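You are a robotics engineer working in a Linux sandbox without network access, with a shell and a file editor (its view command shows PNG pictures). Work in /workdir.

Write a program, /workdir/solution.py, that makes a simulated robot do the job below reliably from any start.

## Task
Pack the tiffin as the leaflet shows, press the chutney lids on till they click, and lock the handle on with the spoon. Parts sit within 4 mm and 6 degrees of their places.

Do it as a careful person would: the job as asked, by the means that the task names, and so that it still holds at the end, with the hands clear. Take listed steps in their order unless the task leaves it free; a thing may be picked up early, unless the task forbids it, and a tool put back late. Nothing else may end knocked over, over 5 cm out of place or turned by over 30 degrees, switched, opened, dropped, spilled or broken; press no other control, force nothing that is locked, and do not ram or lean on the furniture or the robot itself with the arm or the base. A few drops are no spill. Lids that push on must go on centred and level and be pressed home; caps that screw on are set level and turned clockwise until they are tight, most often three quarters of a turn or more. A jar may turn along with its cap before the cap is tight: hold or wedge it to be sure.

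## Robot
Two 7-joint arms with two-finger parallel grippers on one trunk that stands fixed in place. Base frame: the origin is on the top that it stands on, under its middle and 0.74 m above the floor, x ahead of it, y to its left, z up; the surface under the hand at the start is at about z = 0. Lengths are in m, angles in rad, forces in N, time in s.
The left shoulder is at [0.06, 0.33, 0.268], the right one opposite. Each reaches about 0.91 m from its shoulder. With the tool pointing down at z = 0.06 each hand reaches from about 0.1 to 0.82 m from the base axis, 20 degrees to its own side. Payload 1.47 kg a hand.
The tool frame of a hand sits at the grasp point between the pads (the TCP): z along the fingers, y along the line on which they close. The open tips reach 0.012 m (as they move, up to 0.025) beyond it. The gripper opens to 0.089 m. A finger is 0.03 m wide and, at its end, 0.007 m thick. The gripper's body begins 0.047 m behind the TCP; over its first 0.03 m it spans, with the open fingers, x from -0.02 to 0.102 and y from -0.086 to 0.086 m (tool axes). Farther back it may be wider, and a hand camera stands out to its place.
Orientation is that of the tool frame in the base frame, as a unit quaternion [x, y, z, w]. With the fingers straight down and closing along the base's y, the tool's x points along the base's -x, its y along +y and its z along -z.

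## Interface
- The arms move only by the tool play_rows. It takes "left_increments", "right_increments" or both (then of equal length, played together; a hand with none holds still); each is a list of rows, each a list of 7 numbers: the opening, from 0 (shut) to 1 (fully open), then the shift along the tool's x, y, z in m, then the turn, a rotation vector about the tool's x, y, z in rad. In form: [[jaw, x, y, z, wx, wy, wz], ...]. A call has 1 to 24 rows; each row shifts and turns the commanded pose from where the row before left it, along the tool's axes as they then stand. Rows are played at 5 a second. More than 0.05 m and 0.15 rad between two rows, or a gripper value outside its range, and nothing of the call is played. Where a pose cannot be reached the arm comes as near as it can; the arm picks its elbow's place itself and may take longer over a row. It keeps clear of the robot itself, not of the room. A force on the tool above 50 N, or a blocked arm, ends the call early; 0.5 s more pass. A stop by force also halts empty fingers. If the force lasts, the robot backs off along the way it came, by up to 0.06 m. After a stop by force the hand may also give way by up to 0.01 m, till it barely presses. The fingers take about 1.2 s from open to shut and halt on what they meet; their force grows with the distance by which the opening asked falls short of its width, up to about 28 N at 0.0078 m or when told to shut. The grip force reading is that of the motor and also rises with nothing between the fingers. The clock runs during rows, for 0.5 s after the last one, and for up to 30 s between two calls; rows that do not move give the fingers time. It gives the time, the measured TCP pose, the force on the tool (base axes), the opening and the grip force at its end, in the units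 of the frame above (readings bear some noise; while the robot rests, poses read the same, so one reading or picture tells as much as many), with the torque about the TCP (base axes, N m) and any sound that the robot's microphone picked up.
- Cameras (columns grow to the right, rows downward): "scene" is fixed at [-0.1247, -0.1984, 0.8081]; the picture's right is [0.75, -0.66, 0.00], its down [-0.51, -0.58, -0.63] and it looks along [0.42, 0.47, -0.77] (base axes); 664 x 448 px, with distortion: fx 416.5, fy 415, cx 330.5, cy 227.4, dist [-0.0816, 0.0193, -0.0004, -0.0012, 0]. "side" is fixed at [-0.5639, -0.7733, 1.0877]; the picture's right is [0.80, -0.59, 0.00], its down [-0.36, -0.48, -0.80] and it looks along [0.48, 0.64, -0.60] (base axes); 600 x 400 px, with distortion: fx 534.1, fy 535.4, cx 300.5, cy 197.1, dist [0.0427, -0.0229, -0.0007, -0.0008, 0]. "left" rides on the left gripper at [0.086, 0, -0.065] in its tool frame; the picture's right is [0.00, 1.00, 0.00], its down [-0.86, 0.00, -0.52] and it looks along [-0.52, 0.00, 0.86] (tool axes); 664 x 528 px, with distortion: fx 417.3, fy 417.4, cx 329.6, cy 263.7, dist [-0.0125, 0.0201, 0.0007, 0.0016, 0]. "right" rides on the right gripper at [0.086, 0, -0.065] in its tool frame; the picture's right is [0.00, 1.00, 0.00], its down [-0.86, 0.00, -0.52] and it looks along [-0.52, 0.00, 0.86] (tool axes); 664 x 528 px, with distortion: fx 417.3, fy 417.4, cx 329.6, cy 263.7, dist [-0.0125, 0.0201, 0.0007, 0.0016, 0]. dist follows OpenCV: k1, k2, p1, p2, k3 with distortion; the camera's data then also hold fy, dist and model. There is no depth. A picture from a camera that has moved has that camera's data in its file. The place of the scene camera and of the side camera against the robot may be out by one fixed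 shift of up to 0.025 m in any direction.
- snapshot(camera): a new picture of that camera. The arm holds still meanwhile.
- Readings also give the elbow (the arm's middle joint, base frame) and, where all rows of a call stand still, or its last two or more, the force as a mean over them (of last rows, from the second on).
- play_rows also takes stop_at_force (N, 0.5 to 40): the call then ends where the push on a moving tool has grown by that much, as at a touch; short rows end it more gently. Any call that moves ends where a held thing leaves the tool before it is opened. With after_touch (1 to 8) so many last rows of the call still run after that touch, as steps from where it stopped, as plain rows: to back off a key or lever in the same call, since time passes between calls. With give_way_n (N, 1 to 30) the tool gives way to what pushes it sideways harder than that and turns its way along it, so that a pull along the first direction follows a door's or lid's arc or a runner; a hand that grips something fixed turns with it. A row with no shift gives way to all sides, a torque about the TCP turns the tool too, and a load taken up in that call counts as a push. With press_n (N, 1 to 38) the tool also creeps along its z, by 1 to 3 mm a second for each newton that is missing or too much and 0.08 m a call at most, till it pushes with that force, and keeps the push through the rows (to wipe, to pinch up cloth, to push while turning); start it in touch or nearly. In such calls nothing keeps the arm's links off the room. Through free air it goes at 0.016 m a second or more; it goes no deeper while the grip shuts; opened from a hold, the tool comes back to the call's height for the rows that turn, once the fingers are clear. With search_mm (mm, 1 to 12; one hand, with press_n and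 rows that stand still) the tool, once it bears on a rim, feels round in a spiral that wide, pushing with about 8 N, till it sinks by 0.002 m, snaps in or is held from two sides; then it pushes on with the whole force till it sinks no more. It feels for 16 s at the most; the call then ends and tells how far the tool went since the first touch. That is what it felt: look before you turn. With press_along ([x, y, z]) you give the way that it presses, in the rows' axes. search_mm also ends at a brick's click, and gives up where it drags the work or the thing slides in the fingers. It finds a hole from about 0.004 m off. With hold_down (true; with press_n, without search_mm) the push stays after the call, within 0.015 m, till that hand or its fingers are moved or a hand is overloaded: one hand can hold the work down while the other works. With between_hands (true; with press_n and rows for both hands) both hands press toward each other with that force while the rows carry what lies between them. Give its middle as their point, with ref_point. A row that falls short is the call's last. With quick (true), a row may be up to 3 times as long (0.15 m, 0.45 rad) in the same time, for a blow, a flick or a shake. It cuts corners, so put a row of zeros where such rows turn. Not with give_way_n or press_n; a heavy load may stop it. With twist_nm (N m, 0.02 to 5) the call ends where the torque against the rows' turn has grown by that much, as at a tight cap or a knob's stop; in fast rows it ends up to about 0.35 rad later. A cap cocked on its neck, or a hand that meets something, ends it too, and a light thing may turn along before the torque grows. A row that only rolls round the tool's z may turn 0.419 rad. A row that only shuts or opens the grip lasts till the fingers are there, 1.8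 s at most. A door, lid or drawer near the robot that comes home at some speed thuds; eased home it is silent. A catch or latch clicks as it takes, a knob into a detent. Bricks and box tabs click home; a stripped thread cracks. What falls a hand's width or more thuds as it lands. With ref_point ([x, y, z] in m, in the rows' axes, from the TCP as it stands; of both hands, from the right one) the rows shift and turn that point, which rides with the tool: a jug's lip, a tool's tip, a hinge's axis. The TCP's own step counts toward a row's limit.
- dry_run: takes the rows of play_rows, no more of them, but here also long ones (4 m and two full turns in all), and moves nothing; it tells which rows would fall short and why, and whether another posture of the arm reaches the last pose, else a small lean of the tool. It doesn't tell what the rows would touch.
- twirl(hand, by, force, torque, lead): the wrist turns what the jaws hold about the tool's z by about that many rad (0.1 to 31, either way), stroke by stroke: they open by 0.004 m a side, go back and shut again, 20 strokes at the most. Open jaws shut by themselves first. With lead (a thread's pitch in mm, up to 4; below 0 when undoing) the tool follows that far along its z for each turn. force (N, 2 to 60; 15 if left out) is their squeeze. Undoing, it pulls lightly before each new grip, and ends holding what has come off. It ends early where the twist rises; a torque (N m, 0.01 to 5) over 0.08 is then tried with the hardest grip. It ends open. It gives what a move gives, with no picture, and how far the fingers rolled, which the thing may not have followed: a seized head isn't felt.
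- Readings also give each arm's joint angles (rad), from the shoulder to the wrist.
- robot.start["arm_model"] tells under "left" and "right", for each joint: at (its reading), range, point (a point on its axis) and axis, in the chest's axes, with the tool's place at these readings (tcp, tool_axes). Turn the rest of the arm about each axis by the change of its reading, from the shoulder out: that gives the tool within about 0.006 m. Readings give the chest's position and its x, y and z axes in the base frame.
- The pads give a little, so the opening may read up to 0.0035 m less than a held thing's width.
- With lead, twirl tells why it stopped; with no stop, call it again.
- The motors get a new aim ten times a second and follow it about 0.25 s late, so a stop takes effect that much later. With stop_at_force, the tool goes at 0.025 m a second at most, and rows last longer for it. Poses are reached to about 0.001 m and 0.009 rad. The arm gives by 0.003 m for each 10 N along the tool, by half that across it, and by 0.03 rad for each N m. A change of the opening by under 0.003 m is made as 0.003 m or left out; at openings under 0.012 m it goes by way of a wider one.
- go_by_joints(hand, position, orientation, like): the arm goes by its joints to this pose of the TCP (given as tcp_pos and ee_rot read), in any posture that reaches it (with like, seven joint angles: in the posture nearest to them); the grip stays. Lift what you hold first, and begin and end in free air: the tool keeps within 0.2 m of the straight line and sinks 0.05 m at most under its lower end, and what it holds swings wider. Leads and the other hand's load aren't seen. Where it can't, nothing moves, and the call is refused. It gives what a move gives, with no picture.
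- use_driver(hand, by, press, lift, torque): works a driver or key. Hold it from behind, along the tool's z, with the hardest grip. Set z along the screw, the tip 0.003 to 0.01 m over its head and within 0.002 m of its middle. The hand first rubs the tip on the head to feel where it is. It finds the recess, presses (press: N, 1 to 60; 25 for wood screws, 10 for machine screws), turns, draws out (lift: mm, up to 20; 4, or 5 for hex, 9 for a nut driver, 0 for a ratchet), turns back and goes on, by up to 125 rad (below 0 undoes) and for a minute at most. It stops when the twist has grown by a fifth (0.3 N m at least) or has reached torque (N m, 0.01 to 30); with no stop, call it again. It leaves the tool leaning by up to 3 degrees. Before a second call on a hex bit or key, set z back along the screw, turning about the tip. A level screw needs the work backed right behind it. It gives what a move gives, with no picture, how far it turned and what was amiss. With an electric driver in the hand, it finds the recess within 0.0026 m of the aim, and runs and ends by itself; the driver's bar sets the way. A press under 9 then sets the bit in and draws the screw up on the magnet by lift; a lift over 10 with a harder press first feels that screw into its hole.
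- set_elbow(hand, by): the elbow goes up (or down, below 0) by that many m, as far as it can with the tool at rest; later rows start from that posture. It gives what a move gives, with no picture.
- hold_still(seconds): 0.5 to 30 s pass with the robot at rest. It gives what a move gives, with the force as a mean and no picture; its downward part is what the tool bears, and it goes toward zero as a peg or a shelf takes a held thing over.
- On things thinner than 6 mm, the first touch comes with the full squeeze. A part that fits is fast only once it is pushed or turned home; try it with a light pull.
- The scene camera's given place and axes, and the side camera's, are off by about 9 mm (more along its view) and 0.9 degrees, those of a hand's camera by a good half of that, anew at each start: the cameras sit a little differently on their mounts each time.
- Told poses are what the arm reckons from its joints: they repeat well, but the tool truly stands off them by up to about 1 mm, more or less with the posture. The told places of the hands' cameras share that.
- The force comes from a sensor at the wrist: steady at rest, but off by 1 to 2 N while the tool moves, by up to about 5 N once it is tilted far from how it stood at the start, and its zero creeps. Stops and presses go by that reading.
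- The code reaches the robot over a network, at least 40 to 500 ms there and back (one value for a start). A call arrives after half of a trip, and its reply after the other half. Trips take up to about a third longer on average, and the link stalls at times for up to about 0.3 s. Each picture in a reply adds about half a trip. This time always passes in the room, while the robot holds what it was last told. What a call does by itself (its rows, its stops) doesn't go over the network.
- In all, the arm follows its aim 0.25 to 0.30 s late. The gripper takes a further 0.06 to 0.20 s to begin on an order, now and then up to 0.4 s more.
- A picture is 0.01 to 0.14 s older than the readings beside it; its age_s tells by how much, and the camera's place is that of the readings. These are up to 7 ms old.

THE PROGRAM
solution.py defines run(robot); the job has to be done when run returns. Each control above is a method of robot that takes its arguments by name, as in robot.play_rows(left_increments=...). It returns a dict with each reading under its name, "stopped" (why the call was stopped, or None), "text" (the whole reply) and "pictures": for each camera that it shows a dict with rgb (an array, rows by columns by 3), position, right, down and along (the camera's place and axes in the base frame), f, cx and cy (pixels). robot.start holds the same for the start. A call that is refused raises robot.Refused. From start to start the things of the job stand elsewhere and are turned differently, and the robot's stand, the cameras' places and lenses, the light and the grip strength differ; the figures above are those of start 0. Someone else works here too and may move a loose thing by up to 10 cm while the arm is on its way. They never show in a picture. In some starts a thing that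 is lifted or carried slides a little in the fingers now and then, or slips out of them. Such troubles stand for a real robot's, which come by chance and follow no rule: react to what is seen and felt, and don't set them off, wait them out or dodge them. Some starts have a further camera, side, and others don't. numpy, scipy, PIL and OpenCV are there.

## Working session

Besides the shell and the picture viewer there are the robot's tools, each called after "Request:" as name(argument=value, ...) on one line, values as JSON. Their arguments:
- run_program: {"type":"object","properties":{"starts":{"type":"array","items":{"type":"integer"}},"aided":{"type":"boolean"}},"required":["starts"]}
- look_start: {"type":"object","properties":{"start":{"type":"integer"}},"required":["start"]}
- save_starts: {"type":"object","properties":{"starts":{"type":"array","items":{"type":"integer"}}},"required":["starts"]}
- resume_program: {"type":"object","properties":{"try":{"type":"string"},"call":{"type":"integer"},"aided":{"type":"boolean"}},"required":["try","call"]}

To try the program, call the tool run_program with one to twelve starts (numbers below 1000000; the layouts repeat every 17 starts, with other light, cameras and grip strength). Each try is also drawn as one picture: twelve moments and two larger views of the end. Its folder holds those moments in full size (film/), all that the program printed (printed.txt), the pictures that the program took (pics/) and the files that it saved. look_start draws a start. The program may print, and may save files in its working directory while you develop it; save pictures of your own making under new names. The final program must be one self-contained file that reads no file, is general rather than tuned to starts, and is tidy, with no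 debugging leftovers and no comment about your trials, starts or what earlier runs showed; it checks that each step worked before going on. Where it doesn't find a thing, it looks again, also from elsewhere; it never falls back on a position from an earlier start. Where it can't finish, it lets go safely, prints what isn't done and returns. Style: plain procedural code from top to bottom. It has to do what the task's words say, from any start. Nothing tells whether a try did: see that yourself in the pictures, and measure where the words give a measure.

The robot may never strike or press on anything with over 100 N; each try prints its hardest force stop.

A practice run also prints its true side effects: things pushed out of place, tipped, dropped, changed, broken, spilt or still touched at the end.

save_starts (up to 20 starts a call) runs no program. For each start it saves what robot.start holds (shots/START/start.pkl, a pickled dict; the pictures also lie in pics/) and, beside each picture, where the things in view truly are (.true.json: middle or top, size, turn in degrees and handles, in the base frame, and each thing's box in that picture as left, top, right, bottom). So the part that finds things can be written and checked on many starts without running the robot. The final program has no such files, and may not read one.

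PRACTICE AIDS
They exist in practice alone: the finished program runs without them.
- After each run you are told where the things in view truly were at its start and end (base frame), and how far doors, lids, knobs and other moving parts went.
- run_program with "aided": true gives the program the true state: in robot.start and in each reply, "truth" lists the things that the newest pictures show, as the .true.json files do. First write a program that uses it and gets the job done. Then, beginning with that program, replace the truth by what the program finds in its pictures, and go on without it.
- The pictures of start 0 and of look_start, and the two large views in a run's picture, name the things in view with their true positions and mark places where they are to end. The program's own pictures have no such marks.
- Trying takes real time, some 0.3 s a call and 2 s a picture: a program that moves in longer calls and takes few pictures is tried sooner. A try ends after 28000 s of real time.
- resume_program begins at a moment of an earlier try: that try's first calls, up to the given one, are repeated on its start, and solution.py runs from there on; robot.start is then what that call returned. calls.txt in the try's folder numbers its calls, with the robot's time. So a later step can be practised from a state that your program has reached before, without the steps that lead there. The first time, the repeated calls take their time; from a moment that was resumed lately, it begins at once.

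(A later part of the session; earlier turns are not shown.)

```bash
cd /workdir; cat src/m0_head.py src/m1_arm.py src/m2_move.py
```

```text
"""Packs the cheela tiffin as its leaflet shows and locks the handle on with the spoon.

Poses are 4 x 4 matrices in the base frame. A part's frame sits in the middle of its
underside. The carrier's x axis runs through its two uprights, toward the spoon's bowl.
"""
import itertools

import cv2
import numpy as np
from numpy.linalg import inv as inverse
from scipy import ndimage
from scipy.optimize import least_squares
from scipy.spatial.transform import Rotation

HANDS = ("left", "right")
OTHER = {"left": "right", "right": "left"}
FULL_OPEN = 0.0888
MM = 0.001
DEG = np.pi / 180
state = {}


# ---------------------------------------------------------------- poses

def rot_y(angle):
    c, s = np.cos(angle), np.sin(angle)
    return np.array([[c, 0, s], [0, 1, 0], [-s, 0, c]])


def rot_z(angle):
    c, s = np.cos(angle), np.sin(angle)
    return np.array([[c, -s, 0], [s, c, 0], [0, 0, 1]])


def frame(position, axes):
    result = np.eye(4)
    result[:3, :3], result[:3, 3] = axes, position
    return result


def at(x=0.0, y=0.0, z=0.0, yaw=0.0):
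    return frame((x, y, z), rot_z(yaw))


def twist(six):
    """The pose given by a shift and a rotation vector."""
    return frame(six[:3], Rotation.from_rotvec(six[3:]).as_matrix())


def untwist(pose):
    return np.r_[pose[:3, 3], Rotation.from_matrix(pose[:3, :3]).as_rotvec()]


def moved(pose, points):
    return np.asarray(points) @ pose[:3, :3].T + pose[:3, 3]


def raised(pose, height):
    return at(z=height) @ pose


def yaw_of(pose):
    return np.arctan2(pose[1, 0], pose[0, 0])


def tilt_of(pose):
    return np.arccos(np.clip(pose[2, 2], -1, 1))


def apart(first, second):
    """Level distance between two poses."""
    return np.linalg.norm(first[:2, 3] - second[:2, 3])


def tool_down(x=0.0, y=0.0, z=0.0, heading=0.0, pitch=0.0):
    """A tool pose with the fingers down. The camera looks along heading; pitch swings the fingers that way."""
    return frame((x, y, z), rot_z(heading) @ rot_y(np.pi - pitch))


# ---------------------------------------------------------------- the arms and the room around them

SHOULDER = {"left": np.array([0.06, 0.33, 0.268]), "right": np.array([0.06, -0.33, 0.268])}
SENSE = {"left": -1, "right": 1}
LINKS = np.array([(0, 0, 0), (0, 0, 0), (0, 0, 0), (0.0525, 0, 0.293), (-0.0775, 0, 0.3425), (0, 0, 0),
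                  (-0.076, 0, 0.097)])
FLANGE = at(z=0.1498, yaw=np.pi)
LOWEST = np.array([-2.9, -1.3, -2.9, 0.6, -2.92, -1.5, -2.92])
HIGHEST = np.array([2.9, 1.75, 2.9, 3.08, 2.92, 2.9, 2.92])
# Ways to hold an arm: the swings of the wrist round the tool's axis, and the way the upper arm leans (0 for either).
# In all but the first the wrist is turned over, which brings the hand close to its own shoulder.
STANCES = [((0.0, 0.2, -0.2, 0.4, -0.4, 0.6, -0.6, 0.85, -0.85), 0)] + [
    ((2.7 * side, 2.5 * side, 2.3 * side), lean) for side in (1, -1) for lean in (1, -1)]
LENS = np.array([0.086, 0, -0.065])
# Balls (joint, place, radius) that cover an arm: the shoulder and upper arm, the elbow and forearm, the wrist.
ARM_BALLS = ((1, (0, 0.045, 0.03), 0.07), (1, (0, -0.045, 0.03), 0.07), (2, (0, 0, 0.15), 0.06),
             (3, (0, 0, 0), 0.09), (3, (-0.03, 0.07, 0), 0.075), (3, (-0.0775, 0, 0.08), 0.08), (3, (-0.0775, 0, 0.2), 0.06),
             (4, (0, 0, 0), 0.07), (4, (0, 0.053, -0.012), 0.05), (6, (0, 0, -0.1), 0.052))
# The camera's pole and the feet of the two arms.
TRUNK_BALLS = np.array([(0, 0, 0.03, 0.055), (0.025, 0, 0.09, 0.048)]
                       + [(-0.01 - 0.13 * t, 0, 0.13 + 0.55 * t, 0.04) for t in np.linspace(0, 1, 12)]
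                       + [(*SHOULDER[hand][:2], z, 0.055 if z else 0.066) for hand in HANDS for z in np.arange(5) * 0.05])


def joint_frames(hand, joints):
    """The frames of the seven joints and of the tool."""
    result, current = [], frame(SHOULDER[hand], np.eye(3))
    for index, angle in enumerate(joints):
        current = current @ frame(LINKS[index], rot_y(angle) if index % 2 else rot_z(SENSE[hand] * angle))
        result.append(current)
    return result + [current @ FLANGE]


def joints_for(hand, tool, swing, lean=0):
    """Joint angles for a tool pose, with the wrist swung that far round the tool's axis; None if out of reach."""
    flange = tool @ inverse(FLANGE)
    shoulder = moved(inverse(flange), SHOULDER[hand])
    roll = (np.pi - np.arctan2(shoulder[1], shoulder[0]) + swing) % (2 * np.pi) - np.pi
    wrist = flange[:3, :3] @ rot_z(-roll)
    span = wrist.T @ (flange[:3, 3] - SHOULDER[hand]) - LINKS[6]
    upper, fore = np.linalg.norm(LINKS[3:5], axis=1)
    bend = (span @ span - upper ** 2 - fore ** 2) / (2 * upper * fore)
    if abs(bend) > 1:
        return None
    elbow = np.arccos(bend) + np.arcsin(LINKS[3, 0] / upper) - np.arcsin(LINKS[4, 0] / fore)
    across, _, along = rot_y(-elbow) @ LINKS[3] + LINKS[4]
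    if abs(span[1]) > 0.97 * abs(across):
        return None
    turn = np.arcsin(-span[1] / across)
    if abs(swing) > 2:
        turn = np.copysign(np.pi, turn) - turn
    nod = np.arctan2(across * np.cos(turn), along) - np.arctan2(span[0], span[2])
    nod = (nod + 2) % (2 * np.pi) - 2
    axes = wrist @ rot_y(-nod) @ rot_z(-turn) @ rot_y(-elbow)
    lean = lean or -np.sign(axes[2, 0])
    spin = np.arctan2(lean * axes[2, 1], -lean * axes[2, 0]) if np.hypot(*axes[2, :2]) > 0.02 else 0.0
    axes = axes @ rot_z(-spin)
    joints = np.array([np.arctan2(-axes[0, 1], axes[1, 1]), np.arctan2(-axes[2, 0], axes[2, 2]),
                       spin, elbow, turn, nod, roll])
    joints[::2] *= SENSE[hand]
    return joints if np.all(joints > LOWEST) and np.all(joints < HIGHEST) else None


def stance_of(hand, joints):
    turn = SENSE[hand] * joints[4]
    return STANCES[0 if abs(turn) < np.pi / 2 else 1 + 2 * int(turn > 0) + int(joints[1] < 0)]


def tip_reach(opening):
    """How far the fingertips stand beyond the TCP."""
    return np.sqrt(0.055 ** 2 - (opening / 2 - 0.0089) ** 2) - 0.030


def hand_balls(opening):
    """Balls (x, y, z, radius) that cover the gripper and its camera, in the tool frame."""
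    half, tip = opening / 2, tip_reach(opening)
    finger = np.array([(0.009, half + 0.003, tip - 0.006, 0.006), (-0.009, half + 0.003, tip - 0.006, 0.006),
                       (0, half + 0.004, tip - 0.02, 0.012), (0, half + 0.008, tip - 0.045, 0.013),
                       (0, half + 0.024, -0.036, 0.012), (0, min(half + 0.037, 0.073), -0.054, 0.014),
                       (0, 0.018, -0.082, 0.04)])
    body = [(0, 0, -0.12, 0.045), (0, 0, -0.17, 0.045), (0.089, 0, -0.082, 0.024), (0.055, 0, -0.1, 0.02),
            (-0.04, 0, -0.098, 0.025)]
    return np.vstack([finger, finger * (1, -1, 1, 1), body])


def arm_balls(hand, joints, tool_balls):
    """Balls that cover an arm's links, and those of its tool, in the base frame."""
    frames = joint_frames(hand, joints)
    links = np.array([(*moved(frames[index], place), radius) for index, place, radius in ARM_BALLS])
    return links, np.c_[moved(frames[7], tool_balls[:, :3]), tool_balls[:, 3]]


def gap_between(first, second):
    distance = np.linalg.norm(first[:, None, :3] - second[None, :, :3], axis=2)
    return (distance - first[:, None, 3] - second[None, :, 3]).min()


def surroundings(hand, ignore=(), other_joints=None):
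    """What a hand has to keep clear of: the other arm as balls, and things as posts (x, y, radius, top)."""
    other = OTHER[hand]
    arm = arm_balls(other, joints_now(other) if other_joints is None else other_joints, hand_balls(FULL_OPEN))
    return np.vstack(arm), posts_of_things(ignore)


def clearance(hand, joints, tool_balls, around):
    """The least gap between an arm in this posture and everything around it. Gaps to the arms count less."""
    links, tool = arm_balls(hand, joints, tool_balls)
    balls = np.vstack([links[2:], tool])
    x, y, z, radius = balls.T
    room, posts = state["room"], around[1]
    gaps = [room["front"] - x, room["left"] - y, np.maximum(y - room["clutter"], z - 0.19)]
    for foot, low, high in room["leaflets"]:
        gaps.append(np.maximum.reduce([low - y, y - high, z - 0.28, 0.875 * (foot - x) + 0.484 * z]))
    level = np.hypot(x - posts[:, :1], y - posts[:, 1:2]) - posts[:, 2:3]
    gaps.extend(np.maximum(level, z - posts[:, 3:]))
    to_arms = min(gap_between(balls, around[0]) - 0.005, gap_between(balls[5:], links[:3]) + 0.008)
    return min((np.min(gaps, axis=0) - radius).min(), gap_between(balls[1:], TRUNK_BALLS), 0.6 * to_arms)


def doubt_about(hand, joints):
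    """A cost for how near a posture is to those that the robot has refused."""
    offsets = [np.abs(joints - other) for side, other in state["refused"] if side == hand]
    return sum(np.inf if offset.max() < 0.1 else 0.7 * (offset[:6].max() < 0.4) for offset in offsets)


def postures(hand, stance, tools, tool_balls, around, margin=0.004):
    """Yields (cost, joint angles at the first pose) for every swing of the wrist in which all the poses are clear."""
    swings, lean = stance
    for swing in swings:
        chain, least = [], 1.0
        for tool in tools:
            joints = joints_for(hand, tool, swing, lean)
            if joints is None or (chain and abs(joints[6] - chain[-1][6]) > 1.5):
                break
            least = min(least, clearance(hand, joints, tool_balls, around))
            if least < margin:
                break
            chain.append(joints)
        else:
            doubt = doubt_about(hand, chain[0])
            if doubt < np.inf:
                yield abs(swing - swings[0]) + 0.01 / (least - margin + 0.004) + doubt, chain[0]
            if least > 0.025 and not doubt:
                return


def best_posture(hand, stance, tool, tool_balls, around, margin=0.004):
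    found = postures(hand, stance, [tool], tool_balls, around, margin)
    return min(found, key=lambda posture: posture[0], default=(0, None))[1]


def stretch_is_clear(hand, start, end, tool_balls, around, steady):
    """Whether the arm can go by its joints between two postures, no closer to things than at the ends."""
    if steady:
        first, middle, last = (joint_frames(hand, joints)[7][2, :3] for joints in (start, (start + end) / 2, end))
        if np.linalg.norm(middle - (first + last) / 2) > 0.15:
            return False
    if any(doubt_about(hand, joints) == np.inf for joints in pieces(hand, start, end)[:-1]):
        return False
    needed = min(0.014, *(clearance(hand, joints, tool_balls, around) - 0.002 for joints in (start, end)))
    count = int(sweep(start, end) / 0.02) + 2
    steps = sorted(np.linspace(0, 1, count + 1)[1:-1], key=lambda step: abs(step - 0.5))
    return all(clearance(hand, start + (end - start) * step, tool_balls, around) > needed for step in steps)


def sweep(start, end):
    """Roughly how far the arm's links move between two postures."""
    return np.abs(end - start) @ (0.5, 0.5, 0.3, 0.4, 0.2, 0.2, 0.12)


def pieces(hand, start, end):
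    """The postures that cut a stretch into pieces on which the tool neither strays nor sinks far."""
    middle = (start + end) / 2
    first, between, last = (joint_frames(hand, joints)[7][:3, 3] for joints in (start, middle, end))
    if np.linalg.norm(between - (first + last) / 2) < 0.15 and between[2] > min(first[2], last[2]) - 0.03:
        return [end]
    return pieces(hand, start, middle) + pieces(hand, middle, end)


def stations(hand, ends, tool_balls, around):
    """Yields postures to pass through: straight over the two ends first, then anywhere."""
    ends = [(stance_of(hand, joints), joint_frames(hand, joints)[7]) for joints in ends]
    for height in (0.14, 0.22, 0.28, 0.35):
        for stance, tool in ends:
            if tool[2, 3] < height - 0.01:
                yield best_posture(hand, stance, raised(tool, height - tool[2, 3]), tool_balls, around)
    chance, first, last = state["chance"], ends[0][1][:2, 3], ends[1][1][:2, 3]
    for stance, tool in ends * 300:
        place = first + chance.random() * (last - first) + chance.normal(0, 0.08, 2)
        turned = frame((*place, chance.uniform(0.12, 0.38)), rot_z(chance.normal(0, 1.2)) @ tool[:3, :3])
        yield best_posture(hand, stance, turned, tool_balls, around, 0.02)


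def find_route(hand, start, goal, tool_balls, around, steady, roundabout=False):
    """Postures that lead clear of everything from one posture to another, or None."""
    def link(chains, joints):
        nearest = sorted(chains, key=lambda chain: sweep(chain[-1], joints) + 0.1 * len(chain))[:3]
        return next((chain + [joints] for chain in nearest
                     if stretch_is_clear(hand, chain[-1], joints, tool_balls, around, steady)), None)

    if not roundabout and stretch_is_clear(hand, start, goal, tool_balls, around, steady):
        return pieces(hand, start, goal)
    outward, homeward = [[start]], [[goal]]
    for joints in itertools.islice(stations(hand, (start, goal), tool_balls, around), 8 * roundabout, None):
        if joints is not None:
            out, home = link(outward, joints), link(homeward, joints)
            if out and home:
                chain = out + home[-2::-1]
                return [piece for a, b in zip(chain, chain[1:]) for piece in pieces(hand, a, b)]
            if out or home:
                (outward if out else homeward).append(out or home)
    return None




# ---------------------------------------------------------------- moving

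def call(name, **arguments):
    reply = getattr(state["robot"], name)(**arguments)
    state["now"].update(reply)
    state["heard"] += [line for line in reply["text"].splitlines() if line.startswith("heard")]
    if "left the tool" in (reply["stopped"] or ""):
        state["slipped at"] = tool_now(state["at work"])
    odd_lines(name, reply)  #DBG
    return reply


def joints_now(hand):
    return np.array(state["now"][hand + "_joint angles"], float)


def tool_now(hand):
    now = state["now"]
    return frame(now[hand + "_tcp_pos"], Rotation.from_quat(now[hand + "_ee_rot"]).as_matrix())


def opening_now(hand):
    return float(state["now"][hand + "_grip_width"])


def force_now(hand):
    return np.array(state["now"][hand + "_ft_force"], float)


def play(hand, rows, **more):
    """Plays rows and keeps count of the commanded pose; False if the call was stopped."""
    stopped = call("play_rows", **{hand + "_increments": [[state["jaw"][hand], *row] for row in rows]}, **more)["stopped"]
    for row in rows:
        state["aim"][hand] = state["aim"][hand] @ twist(row)
    if stopped:
        state["aim"][hand] = tool_now(hand)
    return not stopped


def set_jaw(hand, opening):
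    tries, state["jaw"][hand] = 3 * (state["jaw"][hand] != opening / FULL_OPEN), opening / FULL_OPEN
    for _ in range(tries):
        if play(hand, [[0.0] * 6] * 3):
            break


def glide(hand, goal, step=5 * MM, stop=8.0):
    """Moves the tool straight to a pose in rows of about that step; False if a push of stop newtons ends it early."""
    free = force_now(hand)
    for _ in range(12):
        start = state["aim"][hand]
        whole = untwist(inverse(start) @ goal)
        count = int(max(np.linalg.norm(whole[:3]) / step, np.linalg.norm(whole[3:]) / 0.04 + 1))
        poses = [start @ twist(whole * share) for share in np.linspace(0, 1, count + 1)[:25]]
        if not play(hand, [untwist(inverse(a) @ b).tolist() for a, b in zip(poses, poses[1:])], stop_at_force=stop):
            note("glide stop", ((tool_now(hand) - goal)[:3, 3] * 1000).round(1), force_now(hand))  #DBG
            if "row's line" in state["now"]["stopped"]:
                gone = moved(inverse(start), tool_now(hand)[:3, 3])
                state["aim"][hand] = start @ twist(whole * (gone @ whole[:3]) / (whole[:3] @ whole[:3]))
            return False
        lag = (tool_now(hand) - poses[-1])[:3, 3]
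        if np.linalg.norm(lag) > 1.9 * MM and np.linalg.norm(force_now(hand) - free) < 1.5:
            note("REBASE", (lag * 1000).round(1))  #DBG
            state["aim"][hand] = at(*lag) @ poses[-1]
        elif count <= 24:
            note("glide", (goal[:3, 3] * 1000).round(1), (untwist(inverse(goal) @ tool_now(hand)) * 1000).round(1), force_now(hand), opening_now(hand), level=2)  #DBG
            return True
    return False


def go_to_posture(hand, joints):
    tool = joint_frames(hand, joints)[7]
    try:
        reply = call("go_by_joints", hand=hand, position=tool[:3, 3].tolist(), like=joints.tolist(),
                     orientation=Rotation.from_matrix(tool[:3, :3]).as_quat().tolist())
    except state["robot"].Refused as refusal:
        note("refused", hand, joints, refusal)  #DBG
        state["refused"].append((hand, joints))
        return False
    note("go", hand, joints.round(2), np.abs(joints_now(hand) - joints).max().round(3), reply["stopped"], level=0 if reply["stopped"] else 2)  #DBG
    state["aim"][hand] = tool_now(hand) if reply["stopped"] else tool
    return not reply["stopped"]


def travel(hand, goal, load=None, laden=None):
    """Takes the arm through free air to a posture. load names a held part; laden are balls that cover it and the hand."""
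    tool_balls, around = laden if load else hand_balls(opening_now(hand)), surroundings(hand, (load,))
    for attempt in range(2):
        route = find_route(hand, joints_now(hand), goal, tool_balls, around, load not in (None, "spoon"), attempt > 0)
        note("route", hand, attempt, route and len(route), level=2 if route else 0)  #DBG
        if route and all(go_to_posture(hand, joints) for joints in route):
            return True
    return False
```

```bash
cd /workdir; cat src/m9_act.py
```

```text
# ---------------------------------------------------------------- keeping track of the parts

def hulls_of(kind, pose):
    return [moved(pose, np.vstack([ring(radius, 0), ring(radius, top)]) + (x, y, 0))
            for x, y, radius, top in SHAPES[kind]["plan"]]


def past_the_stack(part, pictures):
    """The pictures without what the stack's wall and uprights hide of a part."""
    carrier, top = state["parts"]["carrier"], top_vessel()
    uprights = [] if part is carrier else [moved(carrier["pose"], upright * MM) for upright in UPRIGHTS]
    walls = [] if top is carrier or top is part else [(top["pose"], top["form"]["top"] - MM)]
    return [dict(masked(picture, uprights), walls=walls) for picture in pictures]


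def locate(part, pictures, shift, rise=0.0):
    """A standing part's pose, or None if the pictures do not show it near its known place."""
    form, views = part["form"], past_the_stack(part, pictures)
    pose = fit(form, part["pose"], views, level_spread(form, shift, rise))
    score = edge_score(form, pose, views)
    if part["tint"] != "steel" or not part["packed"]:
        score *= min(1, 2.5 * tint_score(form, part["tint"], pose, views))
    note("track", part["name"], round(score, 2), "moved", (untwist(inverse(part["pose"]) @ pose) * 1000).round(1), "true", off_truth(part, pose), state["tag"])  #DBG
    return pose if score > 0.35 else None


def track(part, pictures, shift, rise=0.0):
    """Brings a standing part's pose up to date; False if it is not there."""
    pose = locate(part, pictures, shift, rise)
    if pose is not None:
        relocate(part, pose)
    return pose is not None


def look_at(hand, spot, distance, headings):
    """A picture of a spot from near each of some headings."""
    pictures = []
    for wanted in headings:
        near = wanted + np.array([0, 25, -25, 50, -50, 75, -75]) * DEG
        pictures += look_from(hand, [eye_on(spot, distance + more, heading, pitch)
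                                     for more, pitch in ((0, 0), (0.05, 0), (0.05, 0.25), (0.05, -0.3)) for heading in near])
    return pictures


def inspect_stack(hand):
    """Measures the carrier and what lies open in it from two sides, and searches for whatever is missing."""
    carrier, top = state["parts"]["carrier"], top_vessel()
    take_over(hand)
    for _ in range(3):
        state["tag"] = "inspect"  #DBG
        sides = sorted(yaw_of(carrier["pose"]) + np.array([90, -90]) * DEG, key=lambda side: np.cos(side - yaw_of(tool_now(hand))))
        pictures = look_at(hand, moved(carrier["pose"], (0, 0, 0.07)), 0.255, sides)
        if track(carrier, pictures, 1.5 * MM, 0.7 * MM) and (top is carrier or track(top, pictures, 1.5 * MM, 0.7 * MM)):
            break
        find_again(top, hand)
    else:
        return False
    state["measured by"] = hand
    lidded = [part["host"] for part in open_parts()]
    for part in open_parts():
        if part["name"] in lidded:
            continue
        shift, rise = (1.5 if part["tint"] == "steel" else 3) * MM, 0.7 * MM * (part["host"] != top["name"])
        if not (track(part, pictures, shift, rise) or track(part, pictures, 7 * MM)):
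            part["packed"] = False
            if not find_again(part, hand):
                return False
        elif part["kind"] == "lid":
            state["parts"][part["host"]]["pose"] = part["pose"] @ inverse(part["place"])
    return True


def find_again(part, hand):
    """Looks for a part that is not where it was: round its last place first, then all over the table."""
    last, room, carrier, top = part["pose"], state["room"], state["parts"]["carrier"], top_vessel()
    state["tag"] = "search"  #DBG
    for phase in range(3):
        if phase:
            pictures = [picture for side in (OTHER[hand], hand) for picture in survey(side, 2 * phase)]
            box = (0.0, room["front"], room["left"] - 1.15, room["left"])
        else:
            pictures = look_at(hand, last[:3, 3], 0.36, yaw_of(tool_now(hand)) + np.array([180, 60, -60]) * DEG)
            box = box_round(last, 0.14)
        levels = [(box, last[2, 3])] if part is top else [(box, floor) for floor in {0, RESTS_AT.get(part["kind"], 0)}]
        if part["tint"] != "steel":
            levels.append((box_round(top["pose"], 0.04), top["pose"][2, 3] + 6 * MM))
        others = [other for other in known_parts((part["name"],)) if not other["packed"]] + open_parts() * (part is not top)
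        views = pictures if part is top else past_the_stack(part, pictures)
        sightings = [sighting for level in levels for sighting in detect(part["kind"], part["tint"], views, *level, 6)]
        for score, pose in sorted(sightings, key=lambda sighting: -sighting[0]):
            note("search", part["name"], phase, round(score, 2), pose[:3, 3], off_truth(part, pose), level=int(score < 0.45))  #DBG
            if score > 0.45 and not overlaps(part["kind"], pose, others):
                if part is top:
                    pose = pose @ at(yaw=np.pi * (pose[:3, 0] @ last[:3, 0] < 0))
                    part, pose = carrier, pose @ inverse(last) @ carrier["pose"]
                relocate(part, pose)
                return True
    return False


# ---------------------------------------------------------------- picking up and setting down

def take_over(hand):
    state["at work"] = hand
    return park(OTHER[hand])


def reach(hand, joints):
    """Travels to a posture with an empty hand; one that cannot be reached is left out of later plans."""
    arrived = travel(hand, joints)
    if not arrived:
        state["refused"].append((hand, joints))
    return arrived


def within_reach(hand, tools):
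    """Whether the robot would let the tool glide from where it is through some poses."""
    poses = [state["aim"][hand]] + tools
    rows = [[state["jaw"][hand], *untwist(inverse(a) @ b)] for a, b in zip(poses, poses[1:])]
    possible = "fall short" not in call("dry_run", **{hand + "_increments": rows})["text"]
    if not possible:
        state["refused"].append((hand, joints_now(hand)))
    return possible


def rehearse(part, plan):
    """Goes a plan's way backward with the empty hand, so that it meets with no refusal once it holds the part."""
    hand, seat = plan["hand"], target_of(part, plan)
    route = find_route(hand, plan["over_part"], plan["over_seat"], plan["laden"], surroundings(hand, (part["name"],)),
                       part["kind"] != "spoon")
    if not route:
        note("no laden route", part["name"], level=0)  #DBG
        state["refused"] += [(hand, plan["over_part"]), (hand, plan["over_seat"])]
        return False
    plan["route"] = [plan["over_part"]] + route
    set_jaw(hand, plan["wide"])
    return (reach(hand, plan["over_seat"])
            and within_reach(hand, [pose @ plan["tool"] for pose in way_in(part, plan["tool"], seat, plan["spot"] is None)])
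            and all(reach(hand, joints) for joints in plan["route"][-2::-1])
            and within_reach(hand, [part["pose"] @ plan["pick_turn"] @ plan["tool"]]))


def target_of(part, plan):
    return (seat_of(part) if plan["spot"] is None else plan["spot"]) @ plan["seat_turn"]


def rise_to(hand, height):
    aim = state["aim"][hand]
    return glide(hand, raised(aim, max(height - aim[2, 3], 3 * MM)))


def height_of(hand, joints):
    return joint_frames(hand, joints)[7][2, 3]


def withdraw(hand, opening, joints):
    """Opens the fingers and lifts the tool to the height that it has in a posture."""
    set_jaw(hand, opening)
    rise_to(hand, height_of(hand, joints))


def squeeze(hand, plan):
    """Shuts the fingers softly, and further in small steps until they bear; False if they are not on the part then."""
    for tight in plan["tight"] - 1.6 * MM * np.arange(3 if plan["tight"] else 1):
        for opening in tight + 3.2 * MM * np.array([2, 1, 0]):
            set_jaw(hand, opening)
        note("grip", tight, opening_now(hand), state["now"][hand + "_grasp_force"], force_now(hand))  #DBG
        if state["now"][hand + "_grasp_force"] > 1:
            break
    return abs(opening_now(hand) - plan["width"]) < 2.5 * MM


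def pick_up(part, plan):
    """Looks at the part under the hand and shuts the fingers on it; False if that fails."""
    hand = plan["hand"]
    set_jaw(hand, plan["wide"])
    glide(hand, raised(part["pose"] @ plan["tool"], 0.056))
    state["tag"] = "pick " + part["name"]  #DBG
    pose = locate(part, [take_picture(hand)], (1 if part["packed"] else 4) * MM)
    if pose is None:
        part["lost"] = not part["packed"]
        return False
    if not part["packed"]:
        part["pose"] = pose
    low = part["pose"] @ plan["tool"]
    if glide(hand, raised(low, 0.035)) and not glide(hand, low, 2.5 * MM, 4):
        glide(hand, raised(tool_now(hand), 1.5 * MM))
    if (tool_now(hand) - low)[2, 3] < 3.5 * MM and squeeze(hand, plan):
        return True
    state["refused"].append((hand, plan["over_part"]))
    return False


def steady(laddu, plan):
    """Lets a laddu go just over its plate, so that it rolls onto its steady side there and not in the tin."""
    return all(pick_up(laddu, plan) and glide(plan["hand"], raised(state["aim"][plan["hand"]], 8 * MM)) for _ in range(2))


def held_form(part, hand):
    """A part's shape in the fingers, which squash a roll."""
    form = part["form"]
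    return dict(form, bodies=[form["bodies"][0] * (1, opening_now(hand) / 0.028, 1)]) if part["kind"] == "roll" else form


def fit_held(part, plan, picture):
    """The pose in the tool frame in which a picture shows a held part."""
    spread = np.multiply(PLAY_IN_GRIP.get(part["kind"], PLAY_IN_GRIP["tin"]), [MM] * 3 + [DEG] * 3)
    tool = picture["tool"]
    return inverse(tool) @ fit(held_form(part, plan["hand"]), tool @ inverse(plan["tool"]), [picture], spread, tool @ PINCH)


def measure_hold(part, plan):
    """Finds out how a part sits in the fingers and where its seat is; False if the fingers have lost it."""
    hand, form = plan["hand"], held_form(part, plan["hand"])
    state["tag"] = "hold " + part["name"]  #DBG
    picture = take_picture(hand)
    seen = fit_held(part, plan, picture)
    score, unmoved = (edge_score(form, picture["tool"] @ pose, [picture]) for pose in (seen, plan["first seen"]))
    note("hold", part["name"], round(score, 2), round(unmoved, 2), "off grip", (untwist(plan["tool"] @ seen) * 1000).round(1), "slid", (untwist(inverse(PINCH) @ seen @ inverse(plan["first seen"]) @ PINCH) * 1000).round(1), "true", off_truth(part, picture["tool"] @ inverse(plan["tool"])), opening_now(hand))  #DBG
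    if score < 0.35 or abs(opening_now(hand) - plan["width"]) > 3 * MM:
        return False
    if part["kind"] in ("spoon", "pot", "lid"):
        plan["held"] = seen
    elif unmoved < score - 0.15:
        slide = untwist(inverse(PINCH) @ seen @ inverse(plan["first seen"]) @ PINCH) * (1, 0, 1, 0, 1, 0)
        plan["held"] = PINCH @ twist(slide) @ inverse(plan["tool"] @ PINCH)
    if plan["spot"] is not None:
        return True
    host, past = state["parts"][part["host"]], [masked(picture, hulls_of(part["kind"], picture["tool"] @ seen))]
    return locate(host, past, MM) is not None if host["kind"] == "carrier" else track(host, past, 0.7 * MM)


def tool_over_seat(part, plan, height):
    """The tool pose that holds a part that far over its seat."""
    return raised(target_of(part, plan), height) @ inverse(plan["held"])


def deliver(part, plan):
    """Lifts a gripped part, carries it along the plan's route and seats it; False if it is lost or stopped on the way."""
    hand = plan["hand"]
    state["slipped at"], part["packed"], plan["held"] = None, False, inverse(plan["tool"])
    glide(hand, raised(state["aim"][hand], 6 * MM))
    plan["first seen"] = fit_held(part, plan, take_picture(hand))
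    rise_to(hand, height_of(hand, plan["over_part"]))
    if not all(travel(hand, joints, part["name"], plan["laden"]) for joints in plan["route"][1:]):
        return False
    if part["kind"] == "spoon" and plan["spot"] is None:
        return thread_spoon(part, plan)
    for _ in range(2):
        if lower(part, plan):
            return True
        rise_to(hand, height_of(hand, plan["over_seat"]))
    return False


def put_back(part, plan):
    """Returns a part that could not be seated to where it was taken from, or else sets it down where the hand is."""
    hand, slipped_at = plan["hand"], state["slipped at"]
    if opening_now(hand) > plan["width"] - 3 * MM:
        back = dict(plan, spot=part["pose"], seat_turn=at())
        if travel(hand, plan["over_part"], part["name"], plan["laden"]) and glide(hand, tool_over_seat(part, back, 0.04)):
            set_down(part, back)
        else:
            glide(hand, raised(state["aim"][hand], 0.02 - state["aim"][hand][2, 3]), 2.5 * MM, 3)
    if slipped_at is not None:
        part["pose"] = at(*(slipped_at @ plan["held"])[:2, 3])
    part["lost"] = True
    withdraw(hand, plan["loose"], plan["over_part"])


def set_down(part, plan):
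    """Feels a held part down onto its seat; where it catches on the way, it is tried again a little to each side."""
    hand, final = plan["hand"], plan["spot"] is None
    drop = drop_of(part, plan["tool"]) * final
    low, lead = tool_over_seat(part, plan, drop), np.zeros(2)
    heights = [(tool_now(hand) - low)[2, 3] - step * MM for step in (3, 6)] + [0.016, 0.013, 0.010]
    for aside in HOPS:
        # The arm stops a little beside its aim, so the aim is made to lead by as much.
        for height in heights:
            if not glide(hand, at(*(aside + lead), height) @ low, 2.5 * MM, 3):
                break
            lead += 0.6 * (aside + (low - tool_now(hand))[:2, 3])
        else:
            glide(hand, at(*(aside + lead), max(height - 0.014, 0 if drop else -3.5 * MM)) @ low, 0.6 * MM, 2)
            if (tool_now(hand) - low)[2, 3] > 0.016 and not state["now"]["stopped"]:
                return set_down(part, dict(plan, held=plan["held"] @ inverse(low @ plan["held"]) @ at(*-aside) @ low @ plan["held"]))
        short = (tool_now(hand) - low)[2, 3]
        note("lowered", part["name"], (aside * 1000).round(1), round(short * 1000, 1), "at", ((tool_now(hand) - low)[:2, 3] * 1000).round(1), "lead", (lead * 1000).round(1), force_now(hand), state["now"][hand + "_torque"])  #DBG
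        if short < (9 if not final else 4.5 if part["kind"] == "lid" else 2.8) * MM:
            return True
        glide(hand, raised(state["aim"][hand], 8 * MM))
        heights = [short + 6 * MM, short + 3 * MM]
    return False


def lower(part, plan):
    """Lowers a held part onto its seat; False if it is lost or stopped on the way."""
    hand = plan["hand"]
    height = (state["aim"][hand] - tool_over_seat(part, plan, 0))[2, 3]
    for height in [height] + [0.047] * bool(part["tint"] != "steel" and height > 0.06):
        if not (glide(hand, tool_over_seat(part, plan, height)) and measure_hold(part, plan)
                and glide(hand, tool_over_seat(part, plan, height))):
            return False
    return set_down(part, plan)


def offset_of(part):
    """The level way from a packed part to its seat; for a lid, that of its pot."""
    part = state["parts"][part["host"]] if part["kind"] == "lid" else part
    return (seat_of(part) - part["pose"])[:2, 3]


def move_part(part, plan):
    """Carries a plan out. What is packed already is only shifted, except for a lid that has not clicked."""
    hand = plan["hand"]
    part["pose"] = part["pose"] @ plan["pick_turn"]
    if not ((part["kind"] != "laddu" or part["packed"] or steady(part, plan)) and pick_up(part, plan)):
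        withdraw(hand, plan["wide"], plan["over_part"])
        return False
    if part["packed"] and (part["kind"] != "lid" or part["clicked"]):
        glide(hand, at(*offset_of(part), 0.7 * MM) @ tool_now(hand), 0.7 * MM, 2.5)
    elif not deliver(part, plan):
        state["tag"] = "failed"; take_picture(plan["hand"]); note("FAILED", part["name"], off_truth(part, seat_of(part)), level=0)  #DBG
        put_back(part, plan)
        return False
    withdraw(hand, plan["loose"], plan["over_seat"])
    part.update(pose=target_of(part, dict(plan, seat_turn=at())), packed=plan["spot"] is None)
    return True


def is_seated(part):
    """Whether a part is packed and needs no setting right."""
    if not part["packed"] or (part["kind"] == "lid" and not part["clicked"]):
        return False
    movable = part["kind"] in ("pot", "lid", "laddu", "spoon") and part["name"] not in [other["host"] for other in open_parts()]
    return not movable or np.linalg.norm(offset_of(part)) < part["play"]


def try_to_seat(part):
    """Makes one attempt at taking a part to its place; False if there is no way left to try."""
    for _ in range(20):
        plan = make_plan(part, seat_of(part))
        if not part["packed"] and (plan["cost"] == np.inf or len(state["refused"]) > 8):
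            plan = min(plan, plan_relay(part), key=lambda choice: choice["cost"])
        note("plan", part["name"], round(plan["cost"], 1), plan.get("hand"), plan.get("over_part"), plan.get("over_seat"), plan.get("spot") is not None)  #DBG
        if plan["cost"] == np.inf:
            break
        if state["measured by"] != plan["hand"] and plan["spot"] is None:
            if not inspect_stack(plan["hand"]):
                break
        elif take_over(plan["hand"]) and rehearse(part, plan):
            state["heard"] = []
            if move_part(part, plan) and part["packed"] and part["kind"] == "lid" and not part["clicked"]:
                part["clicked"] = any(clicked() or press_home(part) for _ in range(3))
            return True
    return False


def clicked():
    return any("snap" in sound or "click" in sound for sound in state["heard"])


def press_home(lid):
    """Presses on a lid with shut fingers, harder step by step, until it clicks."""
    plan = plan_press(lid)
    if plan["cost"] == np.inf:
        return False
    hand = plan["hand"]
    take_over(hand)
    set_jaw(hand, 0)
    if not reach(hand, plan["over"]):
        return False
    height = state["aim"][hand][2, 3]
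    if glide(hand, raised(plan["low"], 6 * MM), 2.5 * MM, 5):
        glide(hand, raised(plan["low"], -3 * MM), 0.6 * MM, 2.5)
        touch, here, free, give = state["aim"][hand], tool_now(hand), force_now(hand), np.zeros(2)
        note("touch", ((here - plan["low"])[:3, 3] * 1000).round(1), tilt_of(plan["low"]))  #DBG
        for _ in range(18):
            drift, push = (tool_now(hand) - here)[:3, 3], force_now(hand) - free
            note("press", push, (drift * 1000).round(1), (untwist(inverse(here) @ tool_now(hand))[3:] / DEG).round(1))  #DBG
            if clicked() or push[2] > 39 or drift[2] < -5 * MM:
                break
            # The loaded arm bends sideways as well; the aim leads against that, so that the pot is not dragged.
            error = drift[:2] - 0.15 * MM * push[:2]
            give += 0.4 * error
            aim = state["aim"][hand]
            if not play(hand, [untwist(inverse(aim) @ at(*(-give - 0.7 * error), -2.3 * MM) @ aim).tolist()]):
                break
        back = untwist(inverse(state["aim"][hand]) @ raised(touch, 3 * MM))
        play(hand, [(back / 8).tolist()] * 8)
    rise_to(hand, height)
    return clicked()


def thread_spoon(part, plan):
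    """Slides the held spoon through both uprights; where its tip butts, it is tried a little higher or lower."""
    def tool_at(out, up=1.5 * MM):
        return seat_of(part) @ at(out, 0, up) @ inverse(plan["held"])

    hand = plan["hand"]
    for out in (SPOON_RUN, SPOON_RUN - 4 * MM):
        if not (glide(hand, tool_at(out, 12 * MM), stop=3) and measure_hold(part, plan)):
            return False
    for face in (0.0645, -0.0615):
        out, measured = face + 0.094 - part["place"][0, 3], plan["held"]
        for droop, swerve in [(0.3, 0), (1.8, 0), (-1.2, 0), (3.3, 0), (-2.7, 0), (4.8, 0), (6.3, 0), (2, 3), (2, -3)]:
            plan["held"] = measured @ BOWL @ twist(np.array([0, 0, 0, 0, -droop, swerve]) / 167) @ inverse(BOWL)
            glide(hand, tool_at(out + 3 * MM), 4 * MM, 4)
            through = glide(hand, tool_at(out - 9 * MM), 0.8 * MM, 1.5)
            note("poke", face, droop, swerve, through, force_now(hand), off_truth(part, tool_now(hand) @ plan["held"]))  #DBG
            if through:
                break
            glide(hand, at(*seat_of(part)[:3, 0] * 6 * MM) @ state["aim"][hand])
        else:
            glide(hand, tool_at(SPOON_RUN + 4 * MM))
            return False
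    glide(hand, tool_at(0, 0.5 * MM), MM, 2)
    return True


def pack(part):
    """Takes a part to its place and sees to it that it, and all else that lies open in the carrier, sits right."""
    state["refused"] = []
    for _ in range(16):
        amiss = next((other for other in [part] + open_parts() if not is_seated(other)), None)
        if amiss is None:
            return True
        play = amiss["play"]
        amiss["play"] = min(play + 0.3 * MM * amiss["packed"], TOLERANCE)
        if not try_to_seat(amiss):
            if play == TOLERANCE:
                break
            amiss["play"] = TOLERANCE
            note("no way", amiss["name"], level=-1)  #DBG
        elif (amiss.pop("lost", False) and not find_again(amiss, state["at work"])) or not inspect_stack(state["at work"]):
            break
        note(amiss["name"], state["at work"][0], "seen", (untwist(inverse(seat_of(amiss)) @ amiss["pose"]) * 1000).round(1)[:3], "true", true_in_carrier(amiss), level=0)  #DBG
    return False


def choose_spoon_side():
    """Turns the carrier's frame so that the spoon goes in from the end that is easier to reach."""
    parts = state["parts"]
    carrier, spoon, costs = parts["carrier"], parts["spoon"], []
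    state["parts"] = {"carrier": carrier, "spoon": spoon}
    for _ in range(2):
        carrier["pose"] = carrier["pose"] @ at(yaw=np.pi)
        cost = make_plan(spoon, seat_of(spoon))["cost"]
        costs.append((cost if cost < np.inf else 10 + plan_relay(spoon)["cost"], carrier["pose"]))
    carrier["pose"] = min(costs, key=lambda pair: pair[0])[1]
    state["parts"] = parts


def run(robot):
    state.clear()
    state.update({"robot": robot, "now": dict(robot.start), "refused": [], "at work": "right", "measured by": None,
                  "mount": dict.fromkeys(HANDS, np.zeros(6)), "balance": dict.fromkeys(HANDS, np.ones(3)),
                  "jaw": dict.fromkeys(HANDS, 1.0), "heard": [], "chance": np.random.default_rng(0)})
    state["aim"] = {hand: tool_now(hand) for hand in HANDS}
    state["parts"] = {name: {"name": name, "kind": kind, "tint": tint, "form": SHAPES[kind], "host": host,
                             "place": at(*np.multiply(place, MM)), "pose": None, "packed": kind == "carrier",
                             "clicked": False, "play": 1.8 * MM}
                      for name, kind, tint, host, place in LEAFLET}
    pictures = look_round_the_room()
    for phase in range(3):
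        for hand in HANDS:
            pictures += survey(hand, phase)
            calibrate(hand, pictures)
        if find_parts(pictures):
            break
    posts = posts_of_things(())
    state["room"].update(bare=measure_room(pictures)["bare"], clutter=(posts[:, 1] - posts[:, 2]).min() - 0.13)
    choose_spoon_side()
    for part in list(state["parts"].values())[1:]:
        if not pack(part):
            print("Not done:", part["name"])
            break
```

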